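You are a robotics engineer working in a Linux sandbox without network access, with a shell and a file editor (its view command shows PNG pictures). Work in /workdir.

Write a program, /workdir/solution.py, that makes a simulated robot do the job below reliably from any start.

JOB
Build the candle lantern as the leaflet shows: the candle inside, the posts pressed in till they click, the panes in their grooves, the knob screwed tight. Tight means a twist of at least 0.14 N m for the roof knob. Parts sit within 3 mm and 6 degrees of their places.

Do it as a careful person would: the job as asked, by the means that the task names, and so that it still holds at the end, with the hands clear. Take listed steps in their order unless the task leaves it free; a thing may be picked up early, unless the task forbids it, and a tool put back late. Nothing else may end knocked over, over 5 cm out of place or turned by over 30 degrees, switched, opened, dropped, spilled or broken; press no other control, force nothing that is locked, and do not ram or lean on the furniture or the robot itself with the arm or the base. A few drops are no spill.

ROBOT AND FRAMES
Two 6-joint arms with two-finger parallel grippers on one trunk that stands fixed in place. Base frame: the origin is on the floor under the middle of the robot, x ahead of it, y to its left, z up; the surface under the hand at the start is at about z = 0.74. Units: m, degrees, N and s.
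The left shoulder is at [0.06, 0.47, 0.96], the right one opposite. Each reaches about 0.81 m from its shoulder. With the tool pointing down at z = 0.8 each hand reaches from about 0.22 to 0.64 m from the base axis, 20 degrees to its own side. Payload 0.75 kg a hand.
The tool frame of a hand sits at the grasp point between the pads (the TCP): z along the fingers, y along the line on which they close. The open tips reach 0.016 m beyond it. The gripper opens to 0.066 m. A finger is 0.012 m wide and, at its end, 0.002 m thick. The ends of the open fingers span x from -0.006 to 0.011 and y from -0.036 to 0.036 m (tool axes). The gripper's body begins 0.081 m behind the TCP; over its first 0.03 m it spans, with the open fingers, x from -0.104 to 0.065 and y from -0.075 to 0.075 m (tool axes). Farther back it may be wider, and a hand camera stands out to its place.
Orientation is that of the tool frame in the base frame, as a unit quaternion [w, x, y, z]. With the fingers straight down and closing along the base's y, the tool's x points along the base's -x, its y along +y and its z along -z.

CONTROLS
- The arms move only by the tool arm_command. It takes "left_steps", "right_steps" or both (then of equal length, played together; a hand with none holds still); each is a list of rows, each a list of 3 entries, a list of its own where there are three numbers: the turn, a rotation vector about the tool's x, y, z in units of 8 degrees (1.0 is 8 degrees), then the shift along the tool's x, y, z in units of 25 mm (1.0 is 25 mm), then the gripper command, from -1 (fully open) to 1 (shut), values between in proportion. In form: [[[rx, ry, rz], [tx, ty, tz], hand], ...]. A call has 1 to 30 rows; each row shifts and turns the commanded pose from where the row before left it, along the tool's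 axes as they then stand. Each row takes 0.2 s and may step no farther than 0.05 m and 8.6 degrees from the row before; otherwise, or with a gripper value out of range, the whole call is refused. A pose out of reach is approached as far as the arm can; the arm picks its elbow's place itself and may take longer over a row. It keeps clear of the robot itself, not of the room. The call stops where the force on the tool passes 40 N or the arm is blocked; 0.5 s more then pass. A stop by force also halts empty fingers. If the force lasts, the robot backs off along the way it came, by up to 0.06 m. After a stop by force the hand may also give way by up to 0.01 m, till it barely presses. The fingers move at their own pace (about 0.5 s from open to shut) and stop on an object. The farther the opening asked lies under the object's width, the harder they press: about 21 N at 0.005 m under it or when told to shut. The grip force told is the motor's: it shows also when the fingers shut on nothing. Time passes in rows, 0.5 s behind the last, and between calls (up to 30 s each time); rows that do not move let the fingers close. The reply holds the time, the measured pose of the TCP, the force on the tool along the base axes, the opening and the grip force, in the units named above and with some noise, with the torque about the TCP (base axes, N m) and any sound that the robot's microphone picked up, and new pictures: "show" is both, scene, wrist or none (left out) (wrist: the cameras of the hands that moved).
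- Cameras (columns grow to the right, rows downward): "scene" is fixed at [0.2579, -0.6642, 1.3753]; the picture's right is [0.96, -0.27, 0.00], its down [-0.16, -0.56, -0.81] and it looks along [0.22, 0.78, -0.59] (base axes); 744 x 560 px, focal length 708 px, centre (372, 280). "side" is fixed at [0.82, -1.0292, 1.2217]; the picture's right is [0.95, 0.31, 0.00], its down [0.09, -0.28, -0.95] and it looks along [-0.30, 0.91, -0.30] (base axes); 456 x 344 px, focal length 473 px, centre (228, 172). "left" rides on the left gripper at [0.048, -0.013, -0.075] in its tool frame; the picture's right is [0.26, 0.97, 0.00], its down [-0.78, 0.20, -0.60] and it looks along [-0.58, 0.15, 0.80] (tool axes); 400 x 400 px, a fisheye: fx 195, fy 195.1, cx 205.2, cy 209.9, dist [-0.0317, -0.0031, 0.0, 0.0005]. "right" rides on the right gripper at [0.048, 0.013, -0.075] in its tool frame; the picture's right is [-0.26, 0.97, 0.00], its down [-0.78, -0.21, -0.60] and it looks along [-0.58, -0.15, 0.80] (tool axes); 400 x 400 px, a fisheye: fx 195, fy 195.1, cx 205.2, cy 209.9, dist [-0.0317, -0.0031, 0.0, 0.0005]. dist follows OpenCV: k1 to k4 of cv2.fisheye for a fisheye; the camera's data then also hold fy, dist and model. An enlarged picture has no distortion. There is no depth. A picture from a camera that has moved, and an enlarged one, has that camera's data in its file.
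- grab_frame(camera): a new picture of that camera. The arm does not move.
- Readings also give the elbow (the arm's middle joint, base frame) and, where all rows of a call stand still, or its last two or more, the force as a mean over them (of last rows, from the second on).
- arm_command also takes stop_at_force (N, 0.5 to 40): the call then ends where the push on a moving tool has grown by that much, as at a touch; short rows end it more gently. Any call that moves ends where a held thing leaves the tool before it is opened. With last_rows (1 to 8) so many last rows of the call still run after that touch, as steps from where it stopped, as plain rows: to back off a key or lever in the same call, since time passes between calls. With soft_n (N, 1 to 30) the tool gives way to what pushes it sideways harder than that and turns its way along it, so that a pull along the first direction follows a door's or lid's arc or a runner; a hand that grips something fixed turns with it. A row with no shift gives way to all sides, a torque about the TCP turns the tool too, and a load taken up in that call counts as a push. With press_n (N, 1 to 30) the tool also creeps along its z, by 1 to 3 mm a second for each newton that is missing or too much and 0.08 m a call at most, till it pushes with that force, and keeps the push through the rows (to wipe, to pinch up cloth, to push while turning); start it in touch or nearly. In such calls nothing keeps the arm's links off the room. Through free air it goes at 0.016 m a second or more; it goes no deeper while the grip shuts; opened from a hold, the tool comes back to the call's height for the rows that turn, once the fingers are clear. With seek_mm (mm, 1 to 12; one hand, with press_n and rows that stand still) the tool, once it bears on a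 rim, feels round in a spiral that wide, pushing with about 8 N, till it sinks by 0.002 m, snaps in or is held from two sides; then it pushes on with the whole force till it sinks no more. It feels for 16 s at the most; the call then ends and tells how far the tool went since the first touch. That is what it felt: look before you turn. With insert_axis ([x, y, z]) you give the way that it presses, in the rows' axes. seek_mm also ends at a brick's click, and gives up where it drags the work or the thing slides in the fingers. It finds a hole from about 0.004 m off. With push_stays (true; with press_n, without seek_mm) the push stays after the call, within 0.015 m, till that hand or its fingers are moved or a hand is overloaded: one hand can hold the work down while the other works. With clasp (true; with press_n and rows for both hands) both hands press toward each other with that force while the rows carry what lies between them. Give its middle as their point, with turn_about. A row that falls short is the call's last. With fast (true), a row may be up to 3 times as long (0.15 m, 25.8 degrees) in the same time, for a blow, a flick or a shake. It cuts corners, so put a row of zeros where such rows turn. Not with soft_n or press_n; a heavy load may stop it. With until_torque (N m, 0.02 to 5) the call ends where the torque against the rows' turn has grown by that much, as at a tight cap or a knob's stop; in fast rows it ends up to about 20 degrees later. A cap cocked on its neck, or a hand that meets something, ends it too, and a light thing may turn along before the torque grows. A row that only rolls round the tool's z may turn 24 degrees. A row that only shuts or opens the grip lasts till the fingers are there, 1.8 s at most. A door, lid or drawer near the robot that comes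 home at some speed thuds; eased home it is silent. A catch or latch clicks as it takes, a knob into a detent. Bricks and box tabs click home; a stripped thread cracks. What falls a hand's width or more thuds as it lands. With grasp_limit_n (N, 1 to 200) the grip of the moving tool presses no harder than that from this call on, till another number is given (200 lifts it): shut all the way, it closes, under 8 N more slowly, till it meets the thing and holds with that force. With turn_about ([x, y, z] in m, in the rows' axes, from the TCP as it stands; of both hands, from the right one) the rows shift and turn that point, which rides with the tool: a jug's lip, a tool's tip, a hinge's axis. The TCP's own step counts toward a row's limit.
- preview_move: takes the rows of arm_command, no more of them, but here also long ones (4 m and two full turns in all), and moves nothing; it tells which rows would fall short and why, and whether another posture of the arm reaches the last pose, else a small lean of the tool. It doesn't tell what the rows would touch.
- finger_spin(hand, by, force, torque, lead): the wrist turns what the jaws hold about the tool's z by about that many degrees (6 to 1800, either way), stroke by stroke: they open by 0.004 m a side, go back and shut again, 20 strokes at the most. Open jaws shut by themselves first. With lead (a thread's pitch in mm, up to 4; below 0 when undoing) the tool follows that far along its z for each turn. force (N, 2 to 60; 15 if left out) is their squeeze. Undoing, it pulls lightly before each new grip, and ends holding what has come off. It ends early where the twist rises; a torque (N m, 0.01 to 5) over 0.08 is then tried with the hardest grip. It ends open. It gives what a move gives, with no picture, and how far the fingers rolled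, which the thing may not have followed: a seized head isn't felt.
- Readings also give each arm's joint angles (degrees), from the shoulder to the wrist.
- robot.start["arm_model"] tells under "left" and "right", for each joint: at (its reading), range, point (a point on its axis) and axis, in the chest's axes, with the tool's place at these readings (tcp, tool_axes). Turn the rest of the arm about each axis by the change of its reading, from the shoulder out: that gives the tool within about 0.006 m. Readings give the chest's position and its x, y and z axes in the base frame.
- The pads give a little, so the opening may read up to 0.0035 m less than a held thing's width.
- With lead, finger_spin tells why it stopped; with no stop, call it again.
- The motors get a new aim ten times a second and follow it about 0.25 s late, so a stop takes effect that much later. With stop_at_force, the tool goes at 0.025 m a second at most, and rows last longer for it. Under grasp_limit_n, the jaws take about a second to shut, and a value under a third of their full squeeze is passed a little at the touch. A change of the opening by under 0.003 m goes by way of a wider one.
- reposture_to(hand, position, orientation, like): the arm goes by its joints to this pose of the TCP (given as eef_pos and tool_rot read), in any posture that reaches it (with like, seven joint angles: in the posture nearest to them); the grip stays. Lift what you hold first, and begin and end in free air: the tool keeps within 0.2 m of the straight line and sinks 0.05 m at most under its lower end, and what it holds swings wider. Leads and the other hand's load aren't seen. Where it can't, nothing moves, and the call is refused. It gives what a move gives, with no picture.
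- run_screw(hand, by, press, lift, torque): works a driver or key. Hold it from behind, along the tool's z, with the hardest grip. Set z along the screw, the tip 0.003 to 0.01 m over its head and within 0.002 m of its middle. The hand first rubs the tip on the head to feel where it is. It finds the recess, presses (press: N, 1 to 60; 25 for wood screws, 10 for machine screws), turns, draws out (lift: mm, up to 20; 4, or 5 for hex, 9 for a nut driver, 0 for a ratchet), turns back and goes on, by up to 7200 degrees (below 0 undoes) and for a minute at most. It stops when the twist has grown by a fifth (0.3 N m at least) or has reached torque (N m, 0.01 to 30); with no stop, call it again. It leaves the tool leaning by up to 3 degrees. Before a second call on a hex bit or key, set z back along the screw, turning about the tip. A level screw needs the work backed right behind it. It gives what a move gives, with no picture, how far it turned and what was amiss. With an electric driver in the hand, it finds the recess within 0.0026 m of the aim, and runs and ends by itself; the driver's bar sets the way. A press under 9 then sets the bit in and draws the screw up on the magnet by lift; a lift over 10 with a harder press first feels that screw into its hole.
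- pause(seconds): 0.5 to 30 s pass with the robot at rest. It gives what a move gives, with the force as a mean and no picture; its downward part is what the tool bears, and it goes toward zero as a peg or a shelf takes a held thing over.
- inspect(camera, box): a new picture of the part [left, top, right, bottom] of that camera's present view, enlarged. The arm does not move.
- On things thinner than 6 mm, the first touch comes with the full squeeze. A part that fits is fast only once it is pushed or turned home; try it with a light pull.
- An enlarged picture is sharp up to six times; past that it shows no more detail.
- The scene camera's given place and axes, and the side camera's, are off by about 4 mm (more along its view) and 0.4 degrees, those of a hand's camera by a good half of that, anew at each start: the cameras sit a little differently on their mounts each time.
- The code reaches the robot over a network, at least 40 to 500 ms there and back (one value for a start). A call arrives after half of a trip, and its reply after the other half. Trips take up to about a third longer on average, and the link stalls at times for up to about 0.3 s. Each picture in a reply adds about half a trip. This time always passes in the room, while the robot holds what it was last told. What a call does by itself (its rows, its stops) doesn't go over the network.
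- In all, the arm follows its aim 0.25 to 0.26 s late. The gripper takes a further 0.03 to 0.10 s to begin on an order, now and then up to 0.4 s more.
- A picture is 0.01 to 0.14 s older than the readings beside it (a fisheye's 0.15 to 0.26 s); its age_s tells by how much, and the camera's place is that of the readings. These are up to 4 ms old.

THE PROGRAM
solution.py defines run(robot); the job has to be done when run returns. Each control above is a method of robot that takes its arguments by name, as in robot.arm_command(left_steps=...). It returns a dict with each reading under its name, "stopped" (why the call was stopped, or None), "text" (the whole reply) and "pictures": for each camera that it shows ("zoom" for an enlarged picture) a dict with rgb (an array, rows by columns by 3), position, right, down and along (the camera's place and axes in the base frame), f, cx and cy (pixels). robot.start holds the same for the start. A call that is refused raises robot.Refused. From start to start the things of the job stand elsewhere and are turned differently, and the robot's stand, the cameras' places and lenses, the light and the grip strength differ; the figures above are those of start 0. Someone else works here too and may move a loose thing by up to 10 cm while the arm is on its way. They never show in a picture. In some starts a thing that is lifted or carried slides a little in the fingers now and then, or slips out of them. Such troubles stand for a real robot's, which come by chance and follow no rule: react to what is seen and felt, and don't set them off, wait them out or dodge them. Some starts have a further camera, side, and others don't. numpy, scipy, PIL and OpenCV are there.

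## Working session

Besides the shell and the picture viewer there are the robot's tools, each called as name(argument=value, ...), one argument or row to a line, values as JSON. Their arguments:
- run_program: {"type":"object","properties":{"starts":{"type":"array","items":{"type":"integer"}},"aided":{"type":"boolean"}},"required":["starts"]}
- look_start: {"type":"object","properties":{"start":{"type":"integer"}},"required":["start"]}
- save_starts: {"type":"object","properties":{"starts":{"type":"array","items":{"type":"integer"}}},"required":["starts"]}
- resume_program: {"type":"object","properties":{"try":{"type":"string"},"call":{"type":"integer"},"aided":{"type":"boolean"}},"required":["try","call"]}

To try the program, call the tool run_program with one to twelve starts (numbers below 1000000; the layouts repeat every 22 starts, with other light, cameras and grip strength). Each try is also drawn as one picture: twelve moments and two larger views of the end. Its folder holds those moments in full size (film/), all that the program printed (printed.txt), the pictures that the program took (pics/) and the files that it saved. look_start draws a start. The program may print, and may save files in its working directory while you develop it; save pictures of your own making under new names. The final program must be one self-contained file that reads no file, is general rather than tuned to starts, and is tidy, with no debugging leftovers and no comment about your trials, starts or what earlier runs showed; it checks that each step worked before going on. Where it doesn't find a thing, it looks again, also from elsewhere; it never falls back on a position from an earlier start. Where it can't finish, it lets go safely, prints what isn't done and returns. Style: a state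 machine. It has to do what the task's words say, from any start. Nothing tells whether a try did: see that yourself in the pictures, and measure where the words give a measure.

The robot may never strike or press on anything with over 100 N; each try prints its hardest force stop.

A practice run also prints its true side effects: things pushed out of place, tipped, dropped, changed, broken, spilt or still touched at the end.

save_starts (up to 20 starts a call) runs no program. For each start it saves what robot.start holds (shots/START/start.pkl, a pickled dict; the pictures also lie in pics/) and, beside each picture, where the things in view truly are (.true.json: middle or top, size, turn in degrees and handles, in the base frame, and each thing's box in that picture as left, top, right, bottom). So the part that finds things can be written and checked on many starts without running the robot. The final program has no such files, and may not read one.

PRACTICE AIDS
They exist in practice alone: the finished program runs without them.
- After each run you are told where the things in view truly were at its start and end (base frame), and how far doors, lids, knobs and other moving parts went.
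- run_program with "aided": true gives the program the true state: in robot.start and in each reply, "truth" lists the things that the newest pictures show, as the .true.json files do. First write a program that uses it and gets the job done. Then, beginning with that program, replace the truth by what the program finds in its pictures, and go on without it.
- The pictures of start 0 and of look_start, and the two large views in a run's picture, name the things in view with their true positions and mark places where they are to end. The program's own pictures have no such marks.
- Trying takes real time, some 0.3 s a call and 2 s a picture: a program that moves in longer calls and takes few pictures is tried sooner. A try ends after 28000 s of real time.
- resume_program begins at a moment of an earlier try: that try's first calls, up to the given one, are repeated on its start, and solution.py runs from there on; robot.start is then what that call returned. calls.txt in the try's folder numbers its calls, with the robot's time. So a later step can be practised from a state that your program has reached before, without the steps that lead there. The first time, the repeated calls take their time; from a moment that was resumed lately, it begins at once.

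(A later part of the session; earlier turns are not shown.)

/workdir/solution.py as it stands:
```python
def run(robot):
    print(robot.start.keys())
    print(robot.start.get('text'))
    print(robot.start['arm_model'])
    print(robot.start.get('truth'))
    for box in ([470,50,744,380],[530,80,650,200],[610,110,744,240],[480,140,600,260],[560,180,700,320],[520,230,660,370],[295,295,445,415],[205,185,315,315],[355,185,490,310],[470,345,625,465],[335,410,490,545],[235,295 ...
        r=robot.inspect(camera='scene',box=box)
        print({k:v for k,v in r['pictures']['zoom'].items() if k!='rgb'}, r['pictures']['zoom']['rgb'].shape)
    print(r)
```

View /workdir/runs/002_start0/pics/001_zoom.png

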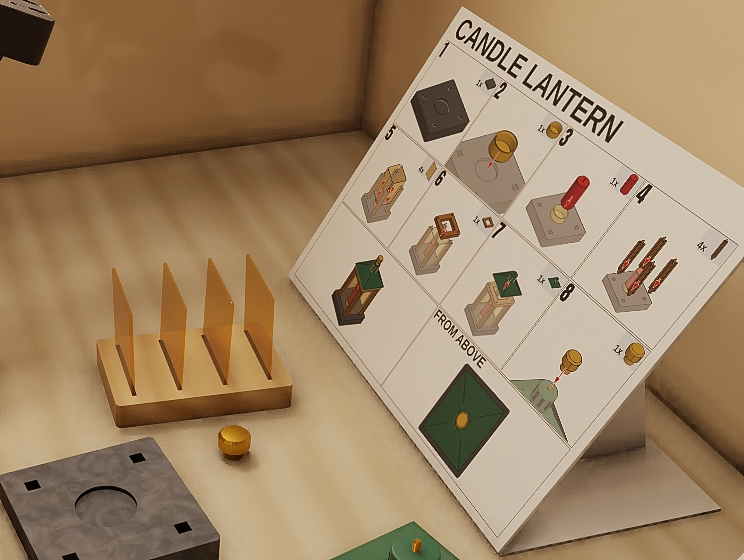

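View /workdir/runs/002_start0/pics/004_zoom.png

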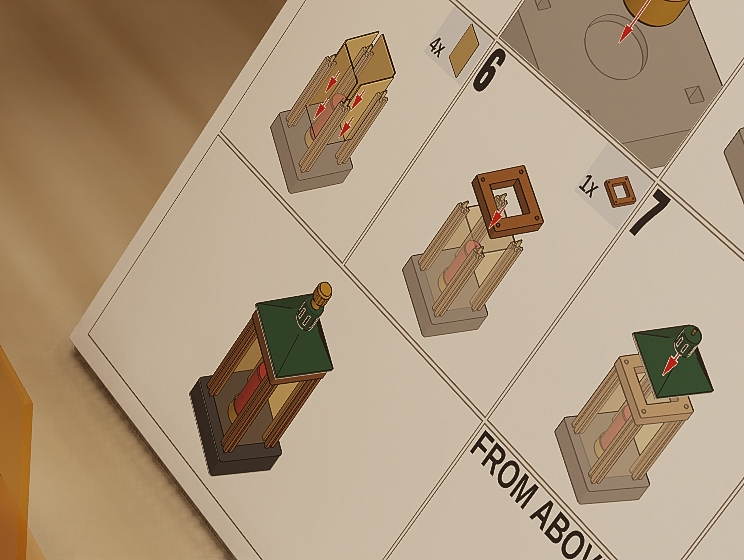

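View /workdir/runs/002_start0/pics/005_zoom.png

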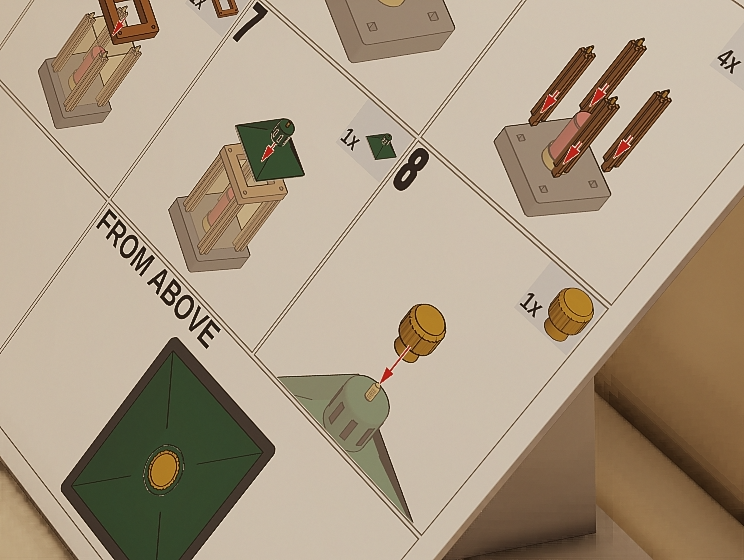

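View /workdir/runs/002_start0/pics/007_zoom.png

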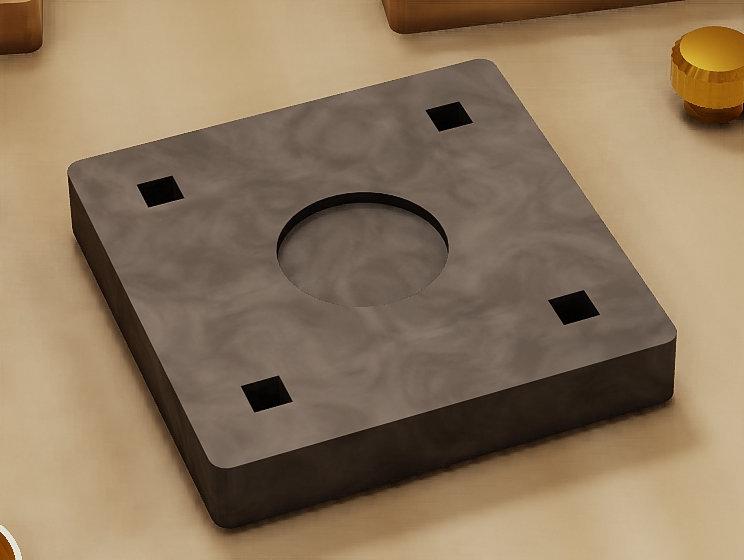

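View /workdir/runs/002_start0/pics/008_zoom.png

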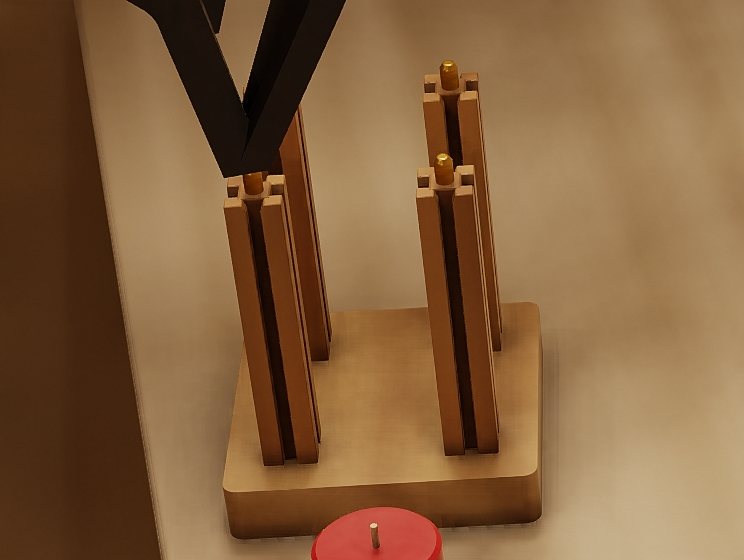

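View /workdir/runs/002_start0/pics/009_zoom.png

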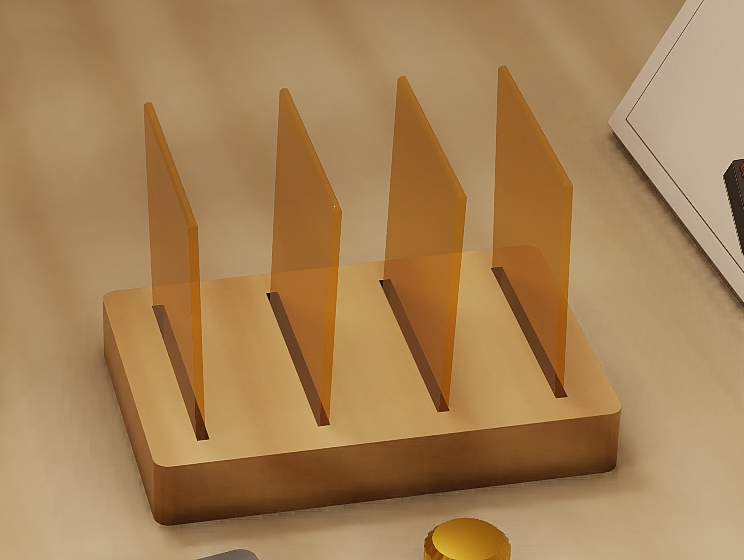

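View /workdir/runs/002_start0/pics/010_zoom.png

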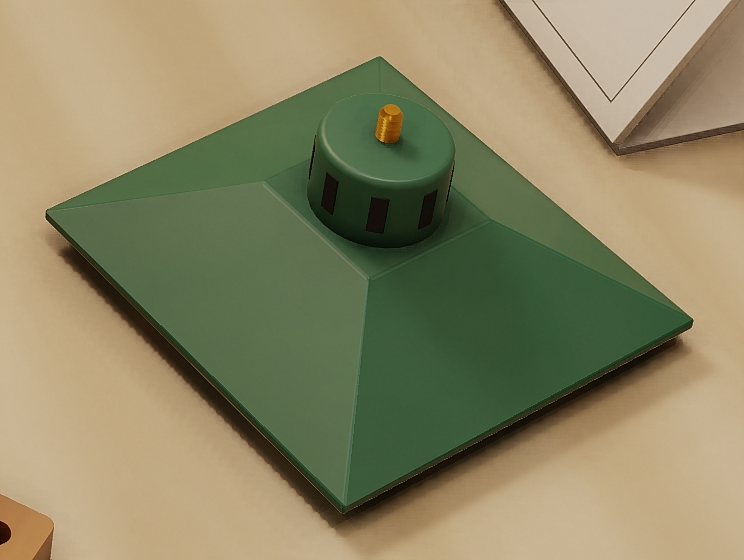

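View /workdir/runs/002_start0/pics/011_zoom.png

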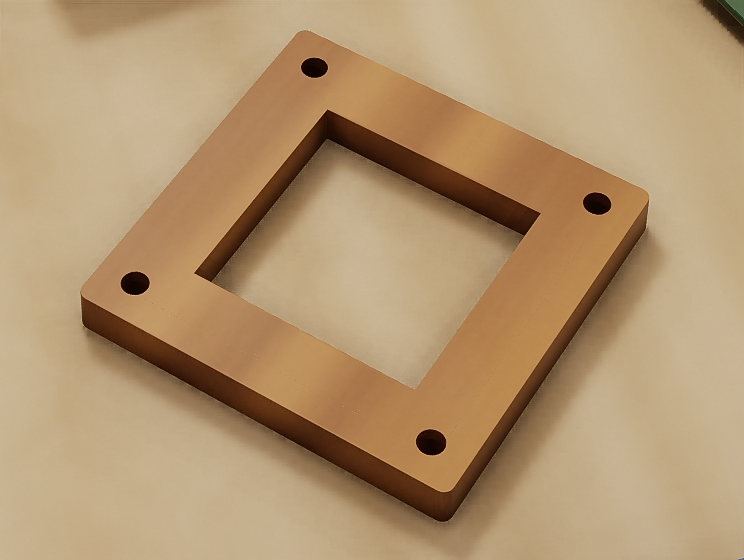

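```bash
cd /workdir; cat > montage.py <<'E'
import sys,cv2,numpy as np
def montage(files,out,cols,w=None):
    ims=[cv2.imread(f) if isinstance(f,str) else f for f in files]
    if w: ims=[cv2.resize(i,(w,int(i.shape[0]*w/i.shape[1])),interpolation=cv2.INTER_AREA) for i in ims]
    H=max(i.shape[0] for i in ims);W=max(i.shape[1] for i in ims)
    rows=(len(ims)+cols-1)//cols
    M=np.zeros((rows*H,cols*W,3),np.uint8)
    for k,i in enumerate(ims):
        M[k//cols*H:k//cols*H+i.shape[0],k%cols*W:k%cols*W+i.shape[1]]=i
    cv2.imwrite(out,M)
if __name__=='__main__':
    montage(sys.argv[4:],sys.argv[1],int(sys.argv[2]),int(sys.argv[3]) or None)
E
mkdir -p tmp; python3 montage.py tmp/a.png 3 620 shots/{1,2,3,4,5,6,7,8,9}/pics/000_scene.png;python3 montage.py tmp/b.png 3 620 shots/{10,11,12,13,14,15,16,17,18}/pics/000_scene.png
python3 - <<'E'
import pickle,json,numpy as np
for s in range(20):
    d=pickle.load(open(f'shots/{s}/start.pkl','rb'))
    print(s,list(d['pictures']),d['left_eef_pos'],d['right_eef_pos'],d['chest position'],d['pictures']['scene']['position'],d['pictures']['scene']['f'], d['arm_model']['left']['point'][1])
    t=json.load(open(f'shots/{s}/pics/000_scene.true.json'))['things']
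    print('   ','; '.join(f"{x['name'].split()[-1] if 'rack' not in x['name'] else x['name']} {x['centre'][0]:.2f},{x['centre'][1]:.2f} {x['yaw']:.0f}" for x in t if 'glass' not in x['name'] and x['name']!='lantern post'), t[0]['foot_top_z'])
E
```

```text
0 ['scene', 'right', 'left', 'side'] [0.4317, 0.4145, 0.9789] [0.2862, -0.0337, 1.039] [0.0, -0.0001, 0.9601] [ 0.2579 -0.6642  1.3753] 708.4 [0.06, 0.47, 0.0]
    base 0.44,0.01 -84; socket 0.30,-0.07 42; candle 0.31,0.08 78; frame 0.43,-0.18 41; roof 0.62,-0.12 -75; knob 0.56,0.07 -149; post rack 0.33,0.22 -101; pane rack 0.56,0.18 -95 [0.74, 0.764]
1 ['scene', 'right', 'left', 'side'] [0.3687, 0.3305, 1.0112] [0.2862, -0.0353, 1.0359] [-0.0001, 0.0, 0.9598] [ 0.6452 -0.5032  1.4925] 617.2 [0.06, 0.47, 0.0]
    base 0.49,0.01 -91; socket 0.36,-0.02 -167; candle 0.36,-0.19 20; frame 0.46,-0.16 84; roof 0.60,-0.14 -90; knob 0.65,-0.04 -57; post rack 0.34,0.18 -81; pane rack 0.54,0.26 -71 [0.74, 0.764]
2 ['scene', 'right', 'left', 'side'] [0.3485, 0.3676, 1.0517] [0.3524, -0.0014, 0.9554] [-0.0, -0.0001, 0.96] [ 0.2609 -0.6529  1.4456] 645.7 [0.06, 0.47, 0.0]
    base 0.44,0.03 68; socket 0.30,-0.07 113; candle 0.29,-0.25 -87; frame 0.46,-0.14 -1; roof 0.61,-0.17 -163; knob 0.65,0.03 -47; post rack 0.34,0.21 -65; pane rack 0.59,0.22 -76 [0.74, 0.764]
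3 ['scene', 'right', 'left', 'side'] [0.3507, 0.3085, 1.0028] [0.3515, -0.013, 0.9812] [-0.0001, 0.0001, 0.96] [0.8056 0.3865 1.6017] 606.3 [0.06, 0.47, 0.0]
    base 0.49,0.09 -96; socket 0.31,0.03 -148; candle 0.32,-0.08 53; frame 0.45,-0.11 -105; roof 0.59,-0.10 -86; knob 0.60,0.02 -2; post rack 0.34,0.19 -99; pane rack 0.54,0.24 -82 [0.74, 0.764]
4 ['scene', 'right', 'left', 'side'] [0.3358, 0.3598, 1.03] [0.3523, 0.0017, 0.9555] [0.0001, -0.0, 0.9599] [ 0.7802 -0.2893  1.6003] 506.6 [0.06, 0.47, 0.0]
    base 0.36,0.06 -180; socket 0.51,-0.01 -16; candle 0.34,-0.09 21; frame 0.44,-0.13 4; roof 0.59,-0.17 -87; knob 0.62,0.10 -24; post rack 0.38,0.20 -90; pane rack 0.54,0.21 -94 [0.74, 0.764]
5 ['scene', 'right', 'left', 'side'] [0.3343, 0.2505, 1.0866] [0.3515, -0.0017, 0.9548] [0.0001, -0.0001, 0.9598] [0.8083 0.3321 1.6448] 606.4 [0.06, 0.47, 0.0]
    base 0.51,0.04 -151; socket 0.31,0.10 56; candle 0.34,-0.10 91; frame 0.45,-0.16 -100; roof 0.60,-0.19 -86; knob 0.35,-0.03 180; post rack 0.33,0.22 -98; pane rack 0.56,0.22 -104 [0.74, 0.764]
6 ['scene', 'right', 'left', 'side'] [0.3559, 0.3168, 1.0629] [0.3484, -0.0548, 1.0276] [0.0001, 0.0, 0.9599] [ 0.24   -0.6089  1.45  ] 673.2 [0.06, 0.47, 0.0]
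    base 0.49,0.03 -107; socket 0.35,0.02 13; candle 0.33,-0.06 171; frame 0.45,-0.14 -81; roof 0.59,-0.13 -94; knob 0.57,-0.24 -74; post rack 0.33,0.14 -87; pane rack 0.59,0.20 -97 [0.74, 0.764]
7 ['scene', 'right', 'left', 'side'] [0.3571, 0.2168, 0.995] [0.3428, -0.0802, 1.0097] [-0.0001, 0.0, 0.9601] [ 0.6066 -0.7006  1.4033] 681.1 [0.06, 0.47, 0.0]
    base 0.41,-0.01 4; socket 0.28,-0.06 171; candle 0.31,-0.20 155; frame 0.45,-0.20 -175; roof 0.61,-0.07 71; knob 0.61,0.08 -123; post rack 0.36,0.16 -125; pane rack 0.60,0.17 -92 [0.74, 0.764]
8 ['scene', 'right', 'left', 'side'] [0.4416, 0.392, 1.0472] [0.3522, -0.0132, 0.956] [-0.0001, 0.0, 0.9599] [ 0.8216 -0.4254  1.4806] 550.6 [0.06, 0.47, 0.0]
    base 0.41,0.06 178; socket 0.33,-0.14 -61; candle 0.59,-0.01 -123; frame 0.46,-0.19 -114; roof 0.61,-0.15 -89; knob 0.46,-0.07 -95; post rack 0.36,0.21 -75; pane rack 0.55,0.24 -106 [0.74, 0.764]
9 ['scene', 'right', 'left', 'side'] [0.3801, 0.3315, 1.0274] [0.3427, -0.078, 1.0253] [-0.0, 0.0002, 0.9599] [ 0.6385 -0.4264  1.5767] 636.7 [0.06, 0.47, 0.0]
    base 0.56,0.03 -102; socket 0.41,0.00 -180; candle 0.36,0.23 172; frame 0.48,-0.18 -88; roof 0.61,-0.16 91; knob 0.36,-0.20 133; post rack 0.41,0.12 -93; pane rack 0.56,0.21 -93 [0.74, 0.764]
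10 ['scene', 'right', 'left', 'side'] [0.4192, 0.3402, 1.0605] [0.3489, -0.0457, 0.9558] [0.0001, -0.0, 0.9601] [-0.1178  0.4355  1.4583] 769.3 [0.06, 0.47, 0.0]
    base 0.57,0.04 176; socket 0.43,0.08 54; candle 0.35,0.06 30; frame 0.35,-0.08 -77; roof 0.60,-0.12 -93; knob 0.33,-0.24 -142; post rack 0.33,0.20 -87; pane rack 0.57,0.24 -109 [0.74, 0.764]
11 ['scene', 'right', 'left', 'side'] [0.3636, 0.2965, 0.9798] [0.3522, -0.0151, 0.9961] [-0.0001, 0.0002, 0.9599] [ 0.7469 -0.8345  1.7129] 769.3 [0.06, 0.47, 0.0]
    base 0.50,0.04 17; socket 0.29,0.06 -154; candle 0.34,-0.07 -114; frame 0.45,-0.16 -86; roof 0.58,-0.14 -86; knob 0.62,0.06 113; post rack 0.34,0.23 -109; pane rack 0.53,0.23 -109 [0.74, 0.764]
12 ['scene', 'right', 'left', 'side'] [0.3524, 0.3869, 1.0002] [0.3521, -0.0173, 0.9553] [-0.0, -0.0, 0.9601] [ 0.819  -0.8527  1.585 ] 769.3 [0.06, 0.47, 0.0]
    base 0.50,0.03 -136; socket 0.32,-0.09 98; candle 0.34,-0.02 -60; frame 0.39,-0.20 81; roof 0.59,-0.17 -88; knob 0.63,0.11 47; post rack 0.36,0.22 -72; pane rack 0.53,0.23 -97 [0.74, 0.764]
13 ['scene', 'right', 'left', 'side'] [0.3961, 0.4128, 1.0356] [0.3515, 0.0033, 0.9554] [-0.0002, -0.0001, 0.96] [ 0.6659 -0.3467  1.6098] 542.6 [0.06, 0.47, 0.0]
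    base 0.53,0.10 8; socket 0.29,-0.03 -90; candle 0.30,-0.14 -65; frame 0.40,-0.11 -93; roof 0.57,-0.12 -79; knob 0.41,0.09 65; post rack 0.33,0.23 -90; pane rack 0.50,0.27 -86 [0.74, 0.764]
14 ['scene', 'right', 'left', 'side'] [0.4167, 0.4094, 1.0808] [0.3485, -0.0469, 0.985] [0.0001, 0.0, 0.9601] [0.7598 0.4819 1.6181] 708.6 [0.06, 0.47, 0.0]
    base 0.48,0.03 -77; socket 0.30,-0.21 -68; candle 0.33,0.07 -125; frame 0.44,-0.16 -96; roof 0.60,-0.17 175; knob 0.66,0.09 -39; post rack 0.38,0.21 -54; pane rack 0.59,0.20 -78 [0.74, 0.764]
15 ['scene', 'right', 'left', 'side'] [0.4089, 0.3053, 1.0607] [0.3505, -0.0417, 0.9964] [-0.0, 0.0001, 0.9599] [0.7385 0.4704 1.6131] 650.3 [0.06, 0.47, 0.0]
    base 0.49,0.01 -6; socket 0.36,-0.13 61; candle 0.35,0.03 -36; frame 0.48,-0.17 -81; roof 0.66,-0.18 -160; knob 0.34,0.12 146; post rack 0.45,0.21 -80; pane rack 0.61,0.16 -96 [0.74, 0.764]
16 ['scene', 'right', 'left', 'side'] [0.3356, 0.2493, 1.0737] [0.3476, -0.0555, 1.0094] [-0.0, 0.0001, 0.9599] [0.7431 0.4214 1.6376] 667.3 [0.06, 0.47, 0.0]
    base 0.56,0.03 -40; socket 0.35,-0.01 -70; candle 0.34,-0.24 -7; frame 0.46,-0.15 103; roof 0.60,-0.14 -90; knob 0.68,0.32 0; post rack 0.35,0.12 -125; pane rack 0.53,0.22 -87 [0.74, 0.764]
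17 ['scene', 'right', 'left', 'side'] [0.3852, 0.2951, 1.0429] [0.3525, 0.0044, 0.9539] [-0.0001, -0.0, 0.96] [ 0.215  -0.6974  1.3854] 685.7 [0.06, 0.47, 0.0]
    base 0.45,0.02 -98; socket 0.32,0.03 -34; candle 0.30,-0.05 -44; frame 0.35,-0.18 112; roof 0.52,-0.18 -100; knob 0.61,0.11 46; post rack 0.35,0.23 -84; pane rack 0.57,0.24 -65 [0.74, 0.764]
18 ['scene', 'right', 'left', 'side'] [0.4129, 0.3282, 1.0646] [0.2855, -0.039, 1.0424] [-0.0, 0.0, 0.9601] [0.0454 0.4426 1.6073] 609.0 [0.06, 0.47, 0.0]
    base 0.49,0.02 111; socket 0.31,0.05 -160; candle 0.30,-0.16 -30; frame 0.42,-0.14 -79; roof 0.58,-0.15 92; knob 0.29,-0.01 74; post rack 0.35,0.24 -91; pane rack 0.56,0.24 -119 [0.74, 0.764]
19 ['scene', 'right', 'left', 'side'] [0.4384, 0.3301, 1.0334] [0.3519, -0.0124, 0.956] [-0.0001, 0.0001, 0.96] [-0.0462  0.454   1.5304] 769.3 [0.06, 0.47, 0.0]
    base 0.53,0.04 94; socket 0.34,-0.19 142; candle 0.57,-0.24 85; frame 0.45,-0.14 -86; roof 0.59,-0.13 -86; knob 0.31,0.01 -161; post rack 0.34,0.12 -72; pane rack 0.54,0.24 -66 [0.74, 0.764]
```

View /workdir/tmp/a.png

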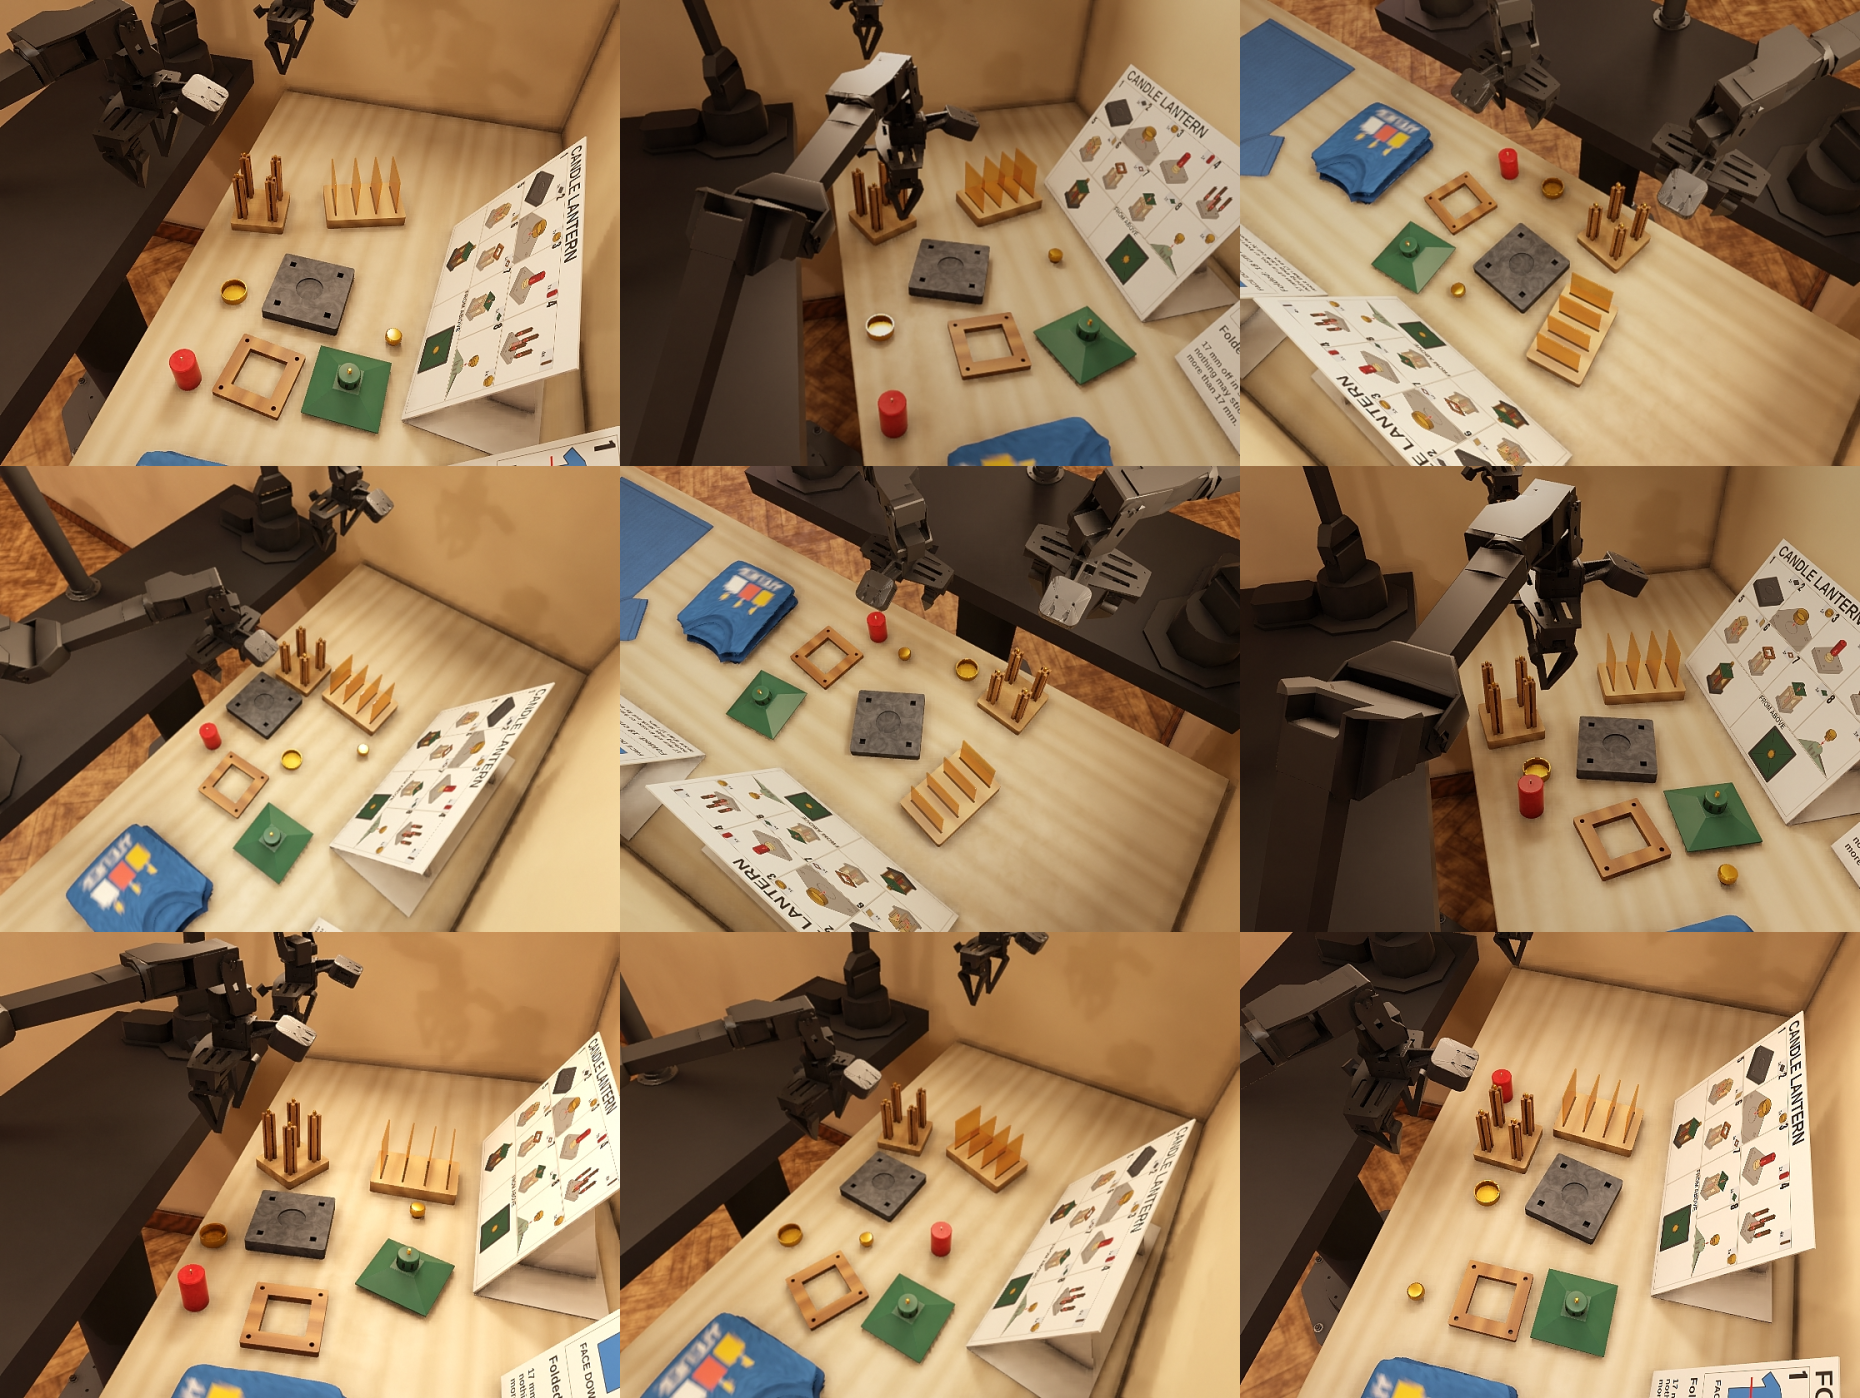

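View /workdir/tmp/b.png

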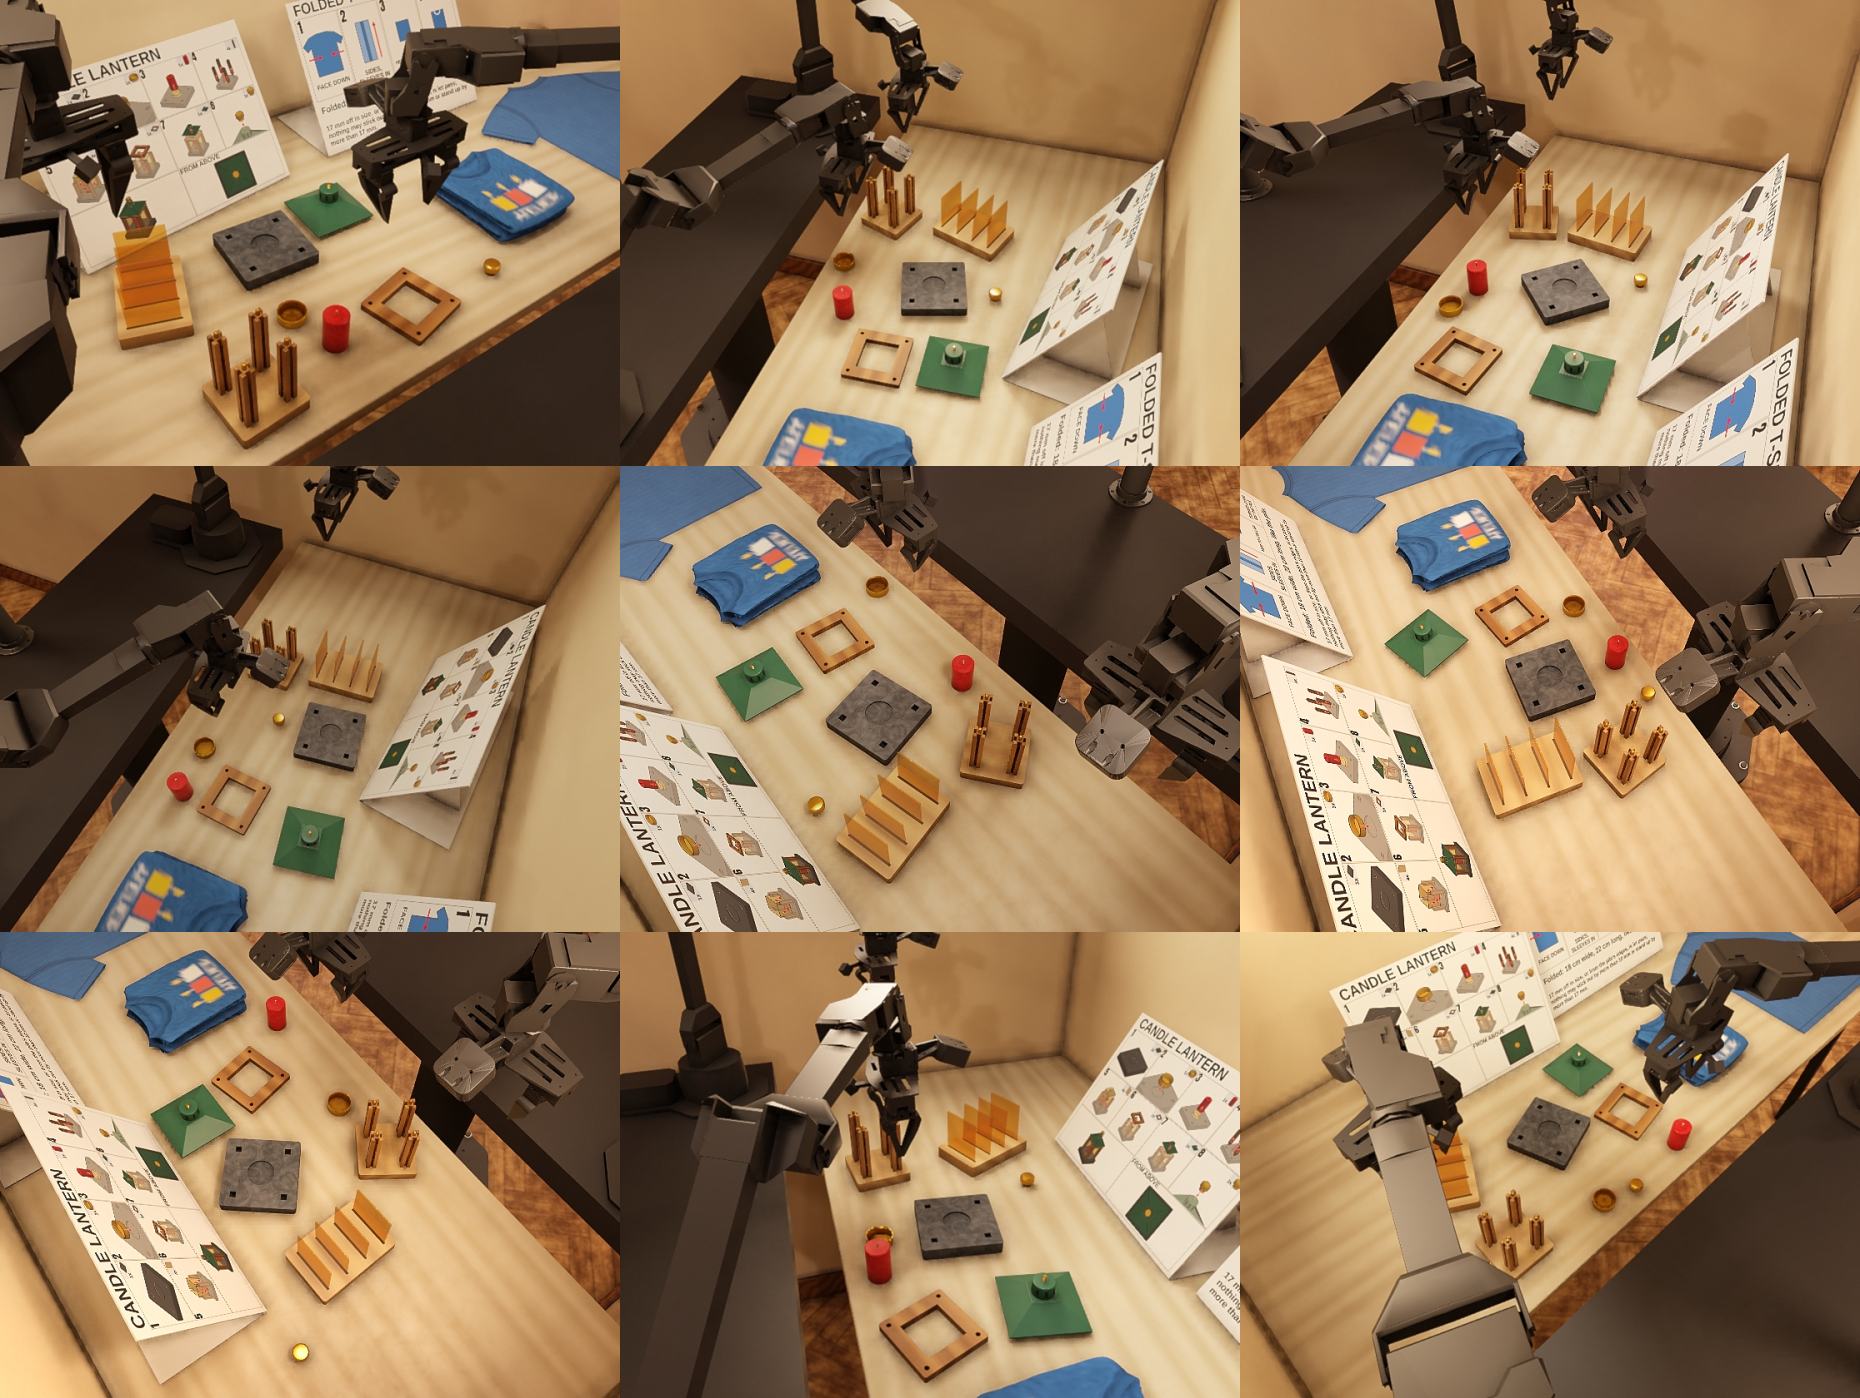

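```bash
cd /workdir; python3 - <<'E'
import json
S={}
for s in range(20):
    for t in json.load(open(f'shots/{s}/pics/000_scene.true.json'))['things']:
        S.setdefault(t['name'],set()).add((tuple(t['size']),tuple(t['foot_top_z']),t['tilt']))
for k,v in S.items(): print(k,v)
E
mkdir -p dev; cat > dev/exlib.py <<'E'
import numpy as np, pickle, math
from scipy.spatial.transform import Rotation as Rot
np.set_printoptions(precision=4,suppress=True,linewidth=200)
def quat(q): return Rot.from_quat([q[1],q[2],q[3],q[0]]).as_matrix()
def rv(R): return Rot.from_matrix(R).as_rotvec()
def ex(v): return Rot.from_rotvec(v).as_matrix()
def toolR(az,pitch=0):
    R0=np.diag([-1.,1,-1])
    return ex([0,0,math.radians(az)])@ex([0,-math.radians(pitch),0])@R0
class Arm:
    def __init__(s,robot,h):
        s.r=robot;s.h=h;s.last=robot.start;s.g=-1;s.sync();s.log=[]
    def read(s): return np.array(s.last[s.h+'_eef_pos']),quat(s.last[s.h+'_tool_rot'])
    def sync(s): s.p,s.R=s.read()
    def go(s,p=None,R=None,g=None,step=0.03,ang=7,tail=0,say=True,**kw):
        p=s.p if p is None else np.array(p,float); R=s.R if R is None else R
        if g is not None: s.g=g
        w=rv(s.R.T@R)
        n=max(1,math.ceil(np.linalg.norm(p-s.p)/step),math.ceil(np.degrees(np.linalg.norm(w))/ang))
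        rows=[];Rc=s.R.copy()
        for i in range(n):
            rows.append([list(np.degrees(w/n)/8),list(Rc.T@(p-s.p)/n/0.025),s.g]);Rc=Rc@ex(w/n)
        rows+=[[[0,0,0],[0,0,0],s.g]]*tail
        for i in range(0,len(rows),30):
            s.last=s.r.arm_command(**{s.h+'_steps':rows[i:i+30]},**kw)
        s.p,s.R=p,R
        if say:s.say()
        return s.last
    def say(s):
        p,R=s.read();L=s.last;h=s.h
        print(h[0],'t',L['t'],'cmd',s.p,'err',np.round((p-s.p)*1000,1),np.round(np.degrees(rv(R@s.R.T)),2),'F',L[h+'_contact_force'],'w',L[h+'_gripper_width'],L[h+'_gripper_force'],'q',L[h+'_joint angles'],L['stopped'])
E
cat > dev/e1.py <<'E'
def run(robot):
    L=Arm(robot,'left');Rr=Arm(robot,'right')
    for i in range(3): L.go()
    print(L.last['text'])
    Rr.go([0.33,-0.35,1.0],toolR(10))
    L.go([0.40,0.10,0.97],toolR(-45,10))
    L.go([0.42,0.03,0.90],toolR(-45,15),show='both')
    for i in range(2): L.go()
    out=[]
    for box in ([0,0,400,400],[100,30,300,230],[150,80,250,180]):
        r=robot.inspect(camera='left',box=box);z=r['pictures']['zoom'];print({k:v for k,v in z.items() if k!='rgb'},z['rgb'].shape)
    for d in ([1,0,0],[0,1,0],[0,0,1]):
        for sg in (1,-1):
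            for i in range(6):
                L.go(L.p+np.array(d)*0.001*sg)
    L.go([0.42,0.03,0.86],toolR(-45,30),show='both')
    r=robot.inspect(camera='left',box=[50,0,350,300])
    L.go([0.42,0.03,0.90],toolR(-45,15),show='wrist')
    print(robot.preview_move(left_steps=[[[0,0,0],[-8,0,0],-1]])['text'])
E
cat dev/exlib.py dev/e1.py > solution.py
```

```text
lantern base {((0.132, 0.132, 0.024), (0.74, 0.764), 0)}
candle socket {((0.046, 0.046, 0.016), (0.74, 0.756), 0)}
red pillar candle {((0.039, 0.039, 0.062), (0.74, 0.802), 0)}
amber glass pane {((0.077, 0.003, 0.1), (0.746, 0.846), 2)}
top frame {((0.11, 0.11, 0.012), (0.74, 0.752), 0)}
lantern roof {((0.116, 0.116, 0.064), (0.74, 0.804), 0)}
lantern post {((0.018, 0.018, 0.123), (0.748, 0.871), 0)}
roof knob {((0.027, 0.027, 0.023), (0.74, 0.763), 0)}
post rack {((0.104, 0.104, 0.02), (0.74, 0.76), 0)}
pane rack {((0.104, 0.156, 0.024), (0.74, 0.764), 0)}
```

run_program(
  starts=[0],
)

```text
start 0: the program ran to its end; ended at 46 s after 51 calls; force stops 0; side effects: none; picture: runs/003_start0/film.png
truly, at the start (base frame, m): lantern base middle [0.436, 0.013, 0.752], turned -84.0 degrees; candle socket middle [0.302, -0.066, 0.748], turned 42.0 degrees; red pillar candle middle [0.311, 0.079, 0.771], turned 78.0 degrees; amber glass pane middle [0.499, 0.182, 0.796], turned -95.0 degrees; amber glass pane middle [0.542, 0.178, 0.796], turned -95.0 degrees; amber glass pane middle [0.582, 0.175, 0.796], turned -95.0 degrees; amber glass pane middle [0.619, 0.171, 0.796], turned -95.0 degrees; top frame middle [0.432, -0.177, 0.746], turned 41.0 degrees; lantern roof middle [0.618, -0.125, 0.772], turned -75.0 degrees; lantern post middle [0.307, 0.251, 0.809], turned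 -101.0 degrees; lantern post middle [0.296, 0.192, 0.809], turned -101.0 degrees; lantern post middle [0.366, 0.24, 0.809], turned -101.0 degrees; lantern post middle [0.355, 0.181, 0.809], turned -101.0 degrees; roof knob middle [0.561, 0.072, 0.751], turned -149.0 degrees; post rack middle [0.331, 0.216, 0.75], turned -101.0 degrees; pane rack middle [0.56, 0.177, 0.752], turned -95.0 degrees
truly, at the end (base frame, m): lantern base middle [0.436, 0.013, 0.752], turned -84.0 degrees; candle socket middle [0.302, -0.066, 0.748], turned 42.0 degrees; red pillar candle middle [0.311, 0.079, 0.771], turned 78.0 degrees; amber glass pane middle [0.499, 0.182, 0.796], turned -95.0 degrees; amber glass pane middle [0.542, 0.178, 0.796], turned -95.0 degrees; amber glass pane middle [0.582, 0.175, 0.796], turned -95.0 degrees; amber glass pane middle [0.619, 0.171, 0.796], turned -95.0 degrees; top frame middle [0.432, -0.177, 0.746], turned 41.0 degrees; lantern roof middle [0.618, -0.125, 0.772], turned -75.0 degrees; lantern post middle [0.307, 0.251, 0.809], turned -101.0 degrees; lantern post middle [0.296, 0.192, 0.809], turned -101.0 degrees; lantern post middle [0.366, 0.24, 0.809], turned -101.0 degrees; lantern post middle [0.355, 0.181, 0.809], turned -101.0 degrees; roof knob middle [0.561, 0.072, 0.751], turned -149.0 degrees; pane rack middle [0.56, 0.177, 0.752], turned -95.0 degrees; post rack middle [0.331, 0.216, 0.75], turned -101.0 degrees
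0.0, 68.3, -2.5, 60.9, 6.9] None
l t 32.7 cmd [0.42 0.03 0.9 ] err [ 1.2  4.8 -9.6] [ 1.31  0.16 -0.02] F [-2.7, 3.5, -2.0] w 0.0659 0.1 q [51.1, 37.1, 0.0, 68.2, -2.5, 60.9, 6.9] None
l t 33.5 cmd [0.42  0.03  0.901] err [ 2.   3.9 -8.5] [1.   0.03 0.03] F [-3.7, 6.1, -2.9] w 0.0659 0.0 q [51.1, 37.1, 0.0, 67.8, -2.5, 61.2, 6.9] None
l t 34.4 cmd [0.42  0.03  0.902] err [ 1.8  4.1 -9.4] [ 1.17  0.1  -0.02] F [-3.7, 3.8, -3.0] w 0.0659 0.2 q [51.1, 37.1, 0.0, 67.8, -2.5, 61.3, 6.9] None
l t 35.2 cmd [0.42  0.03  0.903] err [ 1.7  3.9 -9.3] [ 1.17  0.1  -0.02] F [-2.7, 5.0, -2.5] w 0.0659 0.1 q [51.1, 37.1, 0.0, 67.6, -2.5, 61.5, 6.9] None
l t 36.1 cmd [0.42  0.03  0.904] err [  1.5   4.1 -10.2] [ 1.21  0.2  -0.03] F [-2.3, 3.3, -3.5] w 0.0659 0.0 q [51.1, 37.1, 0.0, 67.5, -2.5, 61.6, 6.9] None
l t 36.9 cmd [0.42  0.03  0.905] err [  1.3   4.3 -11. ] [ 1.36  0.26 -0.02] F [-2.3, 2.4, -3.8] w 0.0659 0.1 q [51.1, 37.1, 0.0, 67.5, -2.5, 61.8, 6.9] None
l t 37.8 cmd [0.42  0.03  0.906] err [  1.    4.4 -11.6] [ 1.4   0.37 -0.03] F [-1.9, 2.1, -3.1] w 0.0659 0.1 q [51.1, 37.1, 0.0, 67.5, -2.5, 61.9, 6.9] None
l t 38.6 cmd [0.42  0.03  0.905] err [  1.    4.3 -10.4] [ 1.4   0.37 -0.03] F [3.6, -2.3, -1.1] w 0.0659 0.0 q [51.1, 37.1, 0.0, 67.4, -2.5, 61.9, 6.9] None
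l t 39.5 cmd [0.42  0.03  0.904] err [ 1.   4.2 -9.3] [ 1.36  0.26 -0.02] F [3.2, -4.4, -1.0] w 0.0659 0.0 q [51.1, 37.0, 0.0, 67.4, -2.5, 61.9, 6.9] None
l t 40.3 cmd [0.42  0.03  0.903] err [ 1.4  3.9 -8.3] [ 1.31  0.16 -0.02] F [3.2, -4.1, 0.1] w 0.0659 0.0 q [51.1, 37.0, 0.0, 67.5, -2.5, 61.7, 6.9] None
l t 41.2 cmd [0.42  0.03  0.902] err [ 1.4  3.8 -7.2] [ 1.31  0.16 -0.02] F [1.8, -1.9, 0.4] w 0.0659 0.0 q [51.1, 37.0, 0.0, 67.5, -2.5, 61.7, 6.9] None
l t 42.0 cmd [0.42  0.03  0.901] err [ 1.6  3.5 -6.1] [ 1.12 -0.02 -0.06] F [1.3, -2.0, 0.0] w 0.0659 0.0 q [51.1, 37.0, 0.0, 67.5, -2.5, 61.6, 6.9] None
l t 42.9 cmd [0.42 0.03 0.9 ] err [ 1.8  3.4 -5.8] [ 1.01  0.02 -0.08] F [5.5, -6.4, 0.5] w 0.0659 0.1 q [51.1, 37.0, 0.0, 67.6, -2.5, 61.3, 6.9] None
l t 44.1 cmd [0.42 0.03 0.86] err [  0.8   4.1 -15.3] [1.71 0.74 0.09] F [7.9, -9.4, -4.1] w 0.0659 0.1 q [51.8, 33.7, 0.0, 87.7, -7.6, 30.9, 12.2] None
l t 45.9 cmd [0.42 0.03 0.9 ] err [-1.1  2.2 -1.5] [ 0.58 -0.43 -0.12] F [-7.6, 9.3, -1.4] w 0.0659 0.1 q [51.5, 36.1, 0.0, 68.5, -2.7, 60.7, 7.3] None
left hand would fall short: row 1 (row 1: the arm is stretched; short by 0.129 m and 0.0 degrees; no clear posture reaches the last pose from here)
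```

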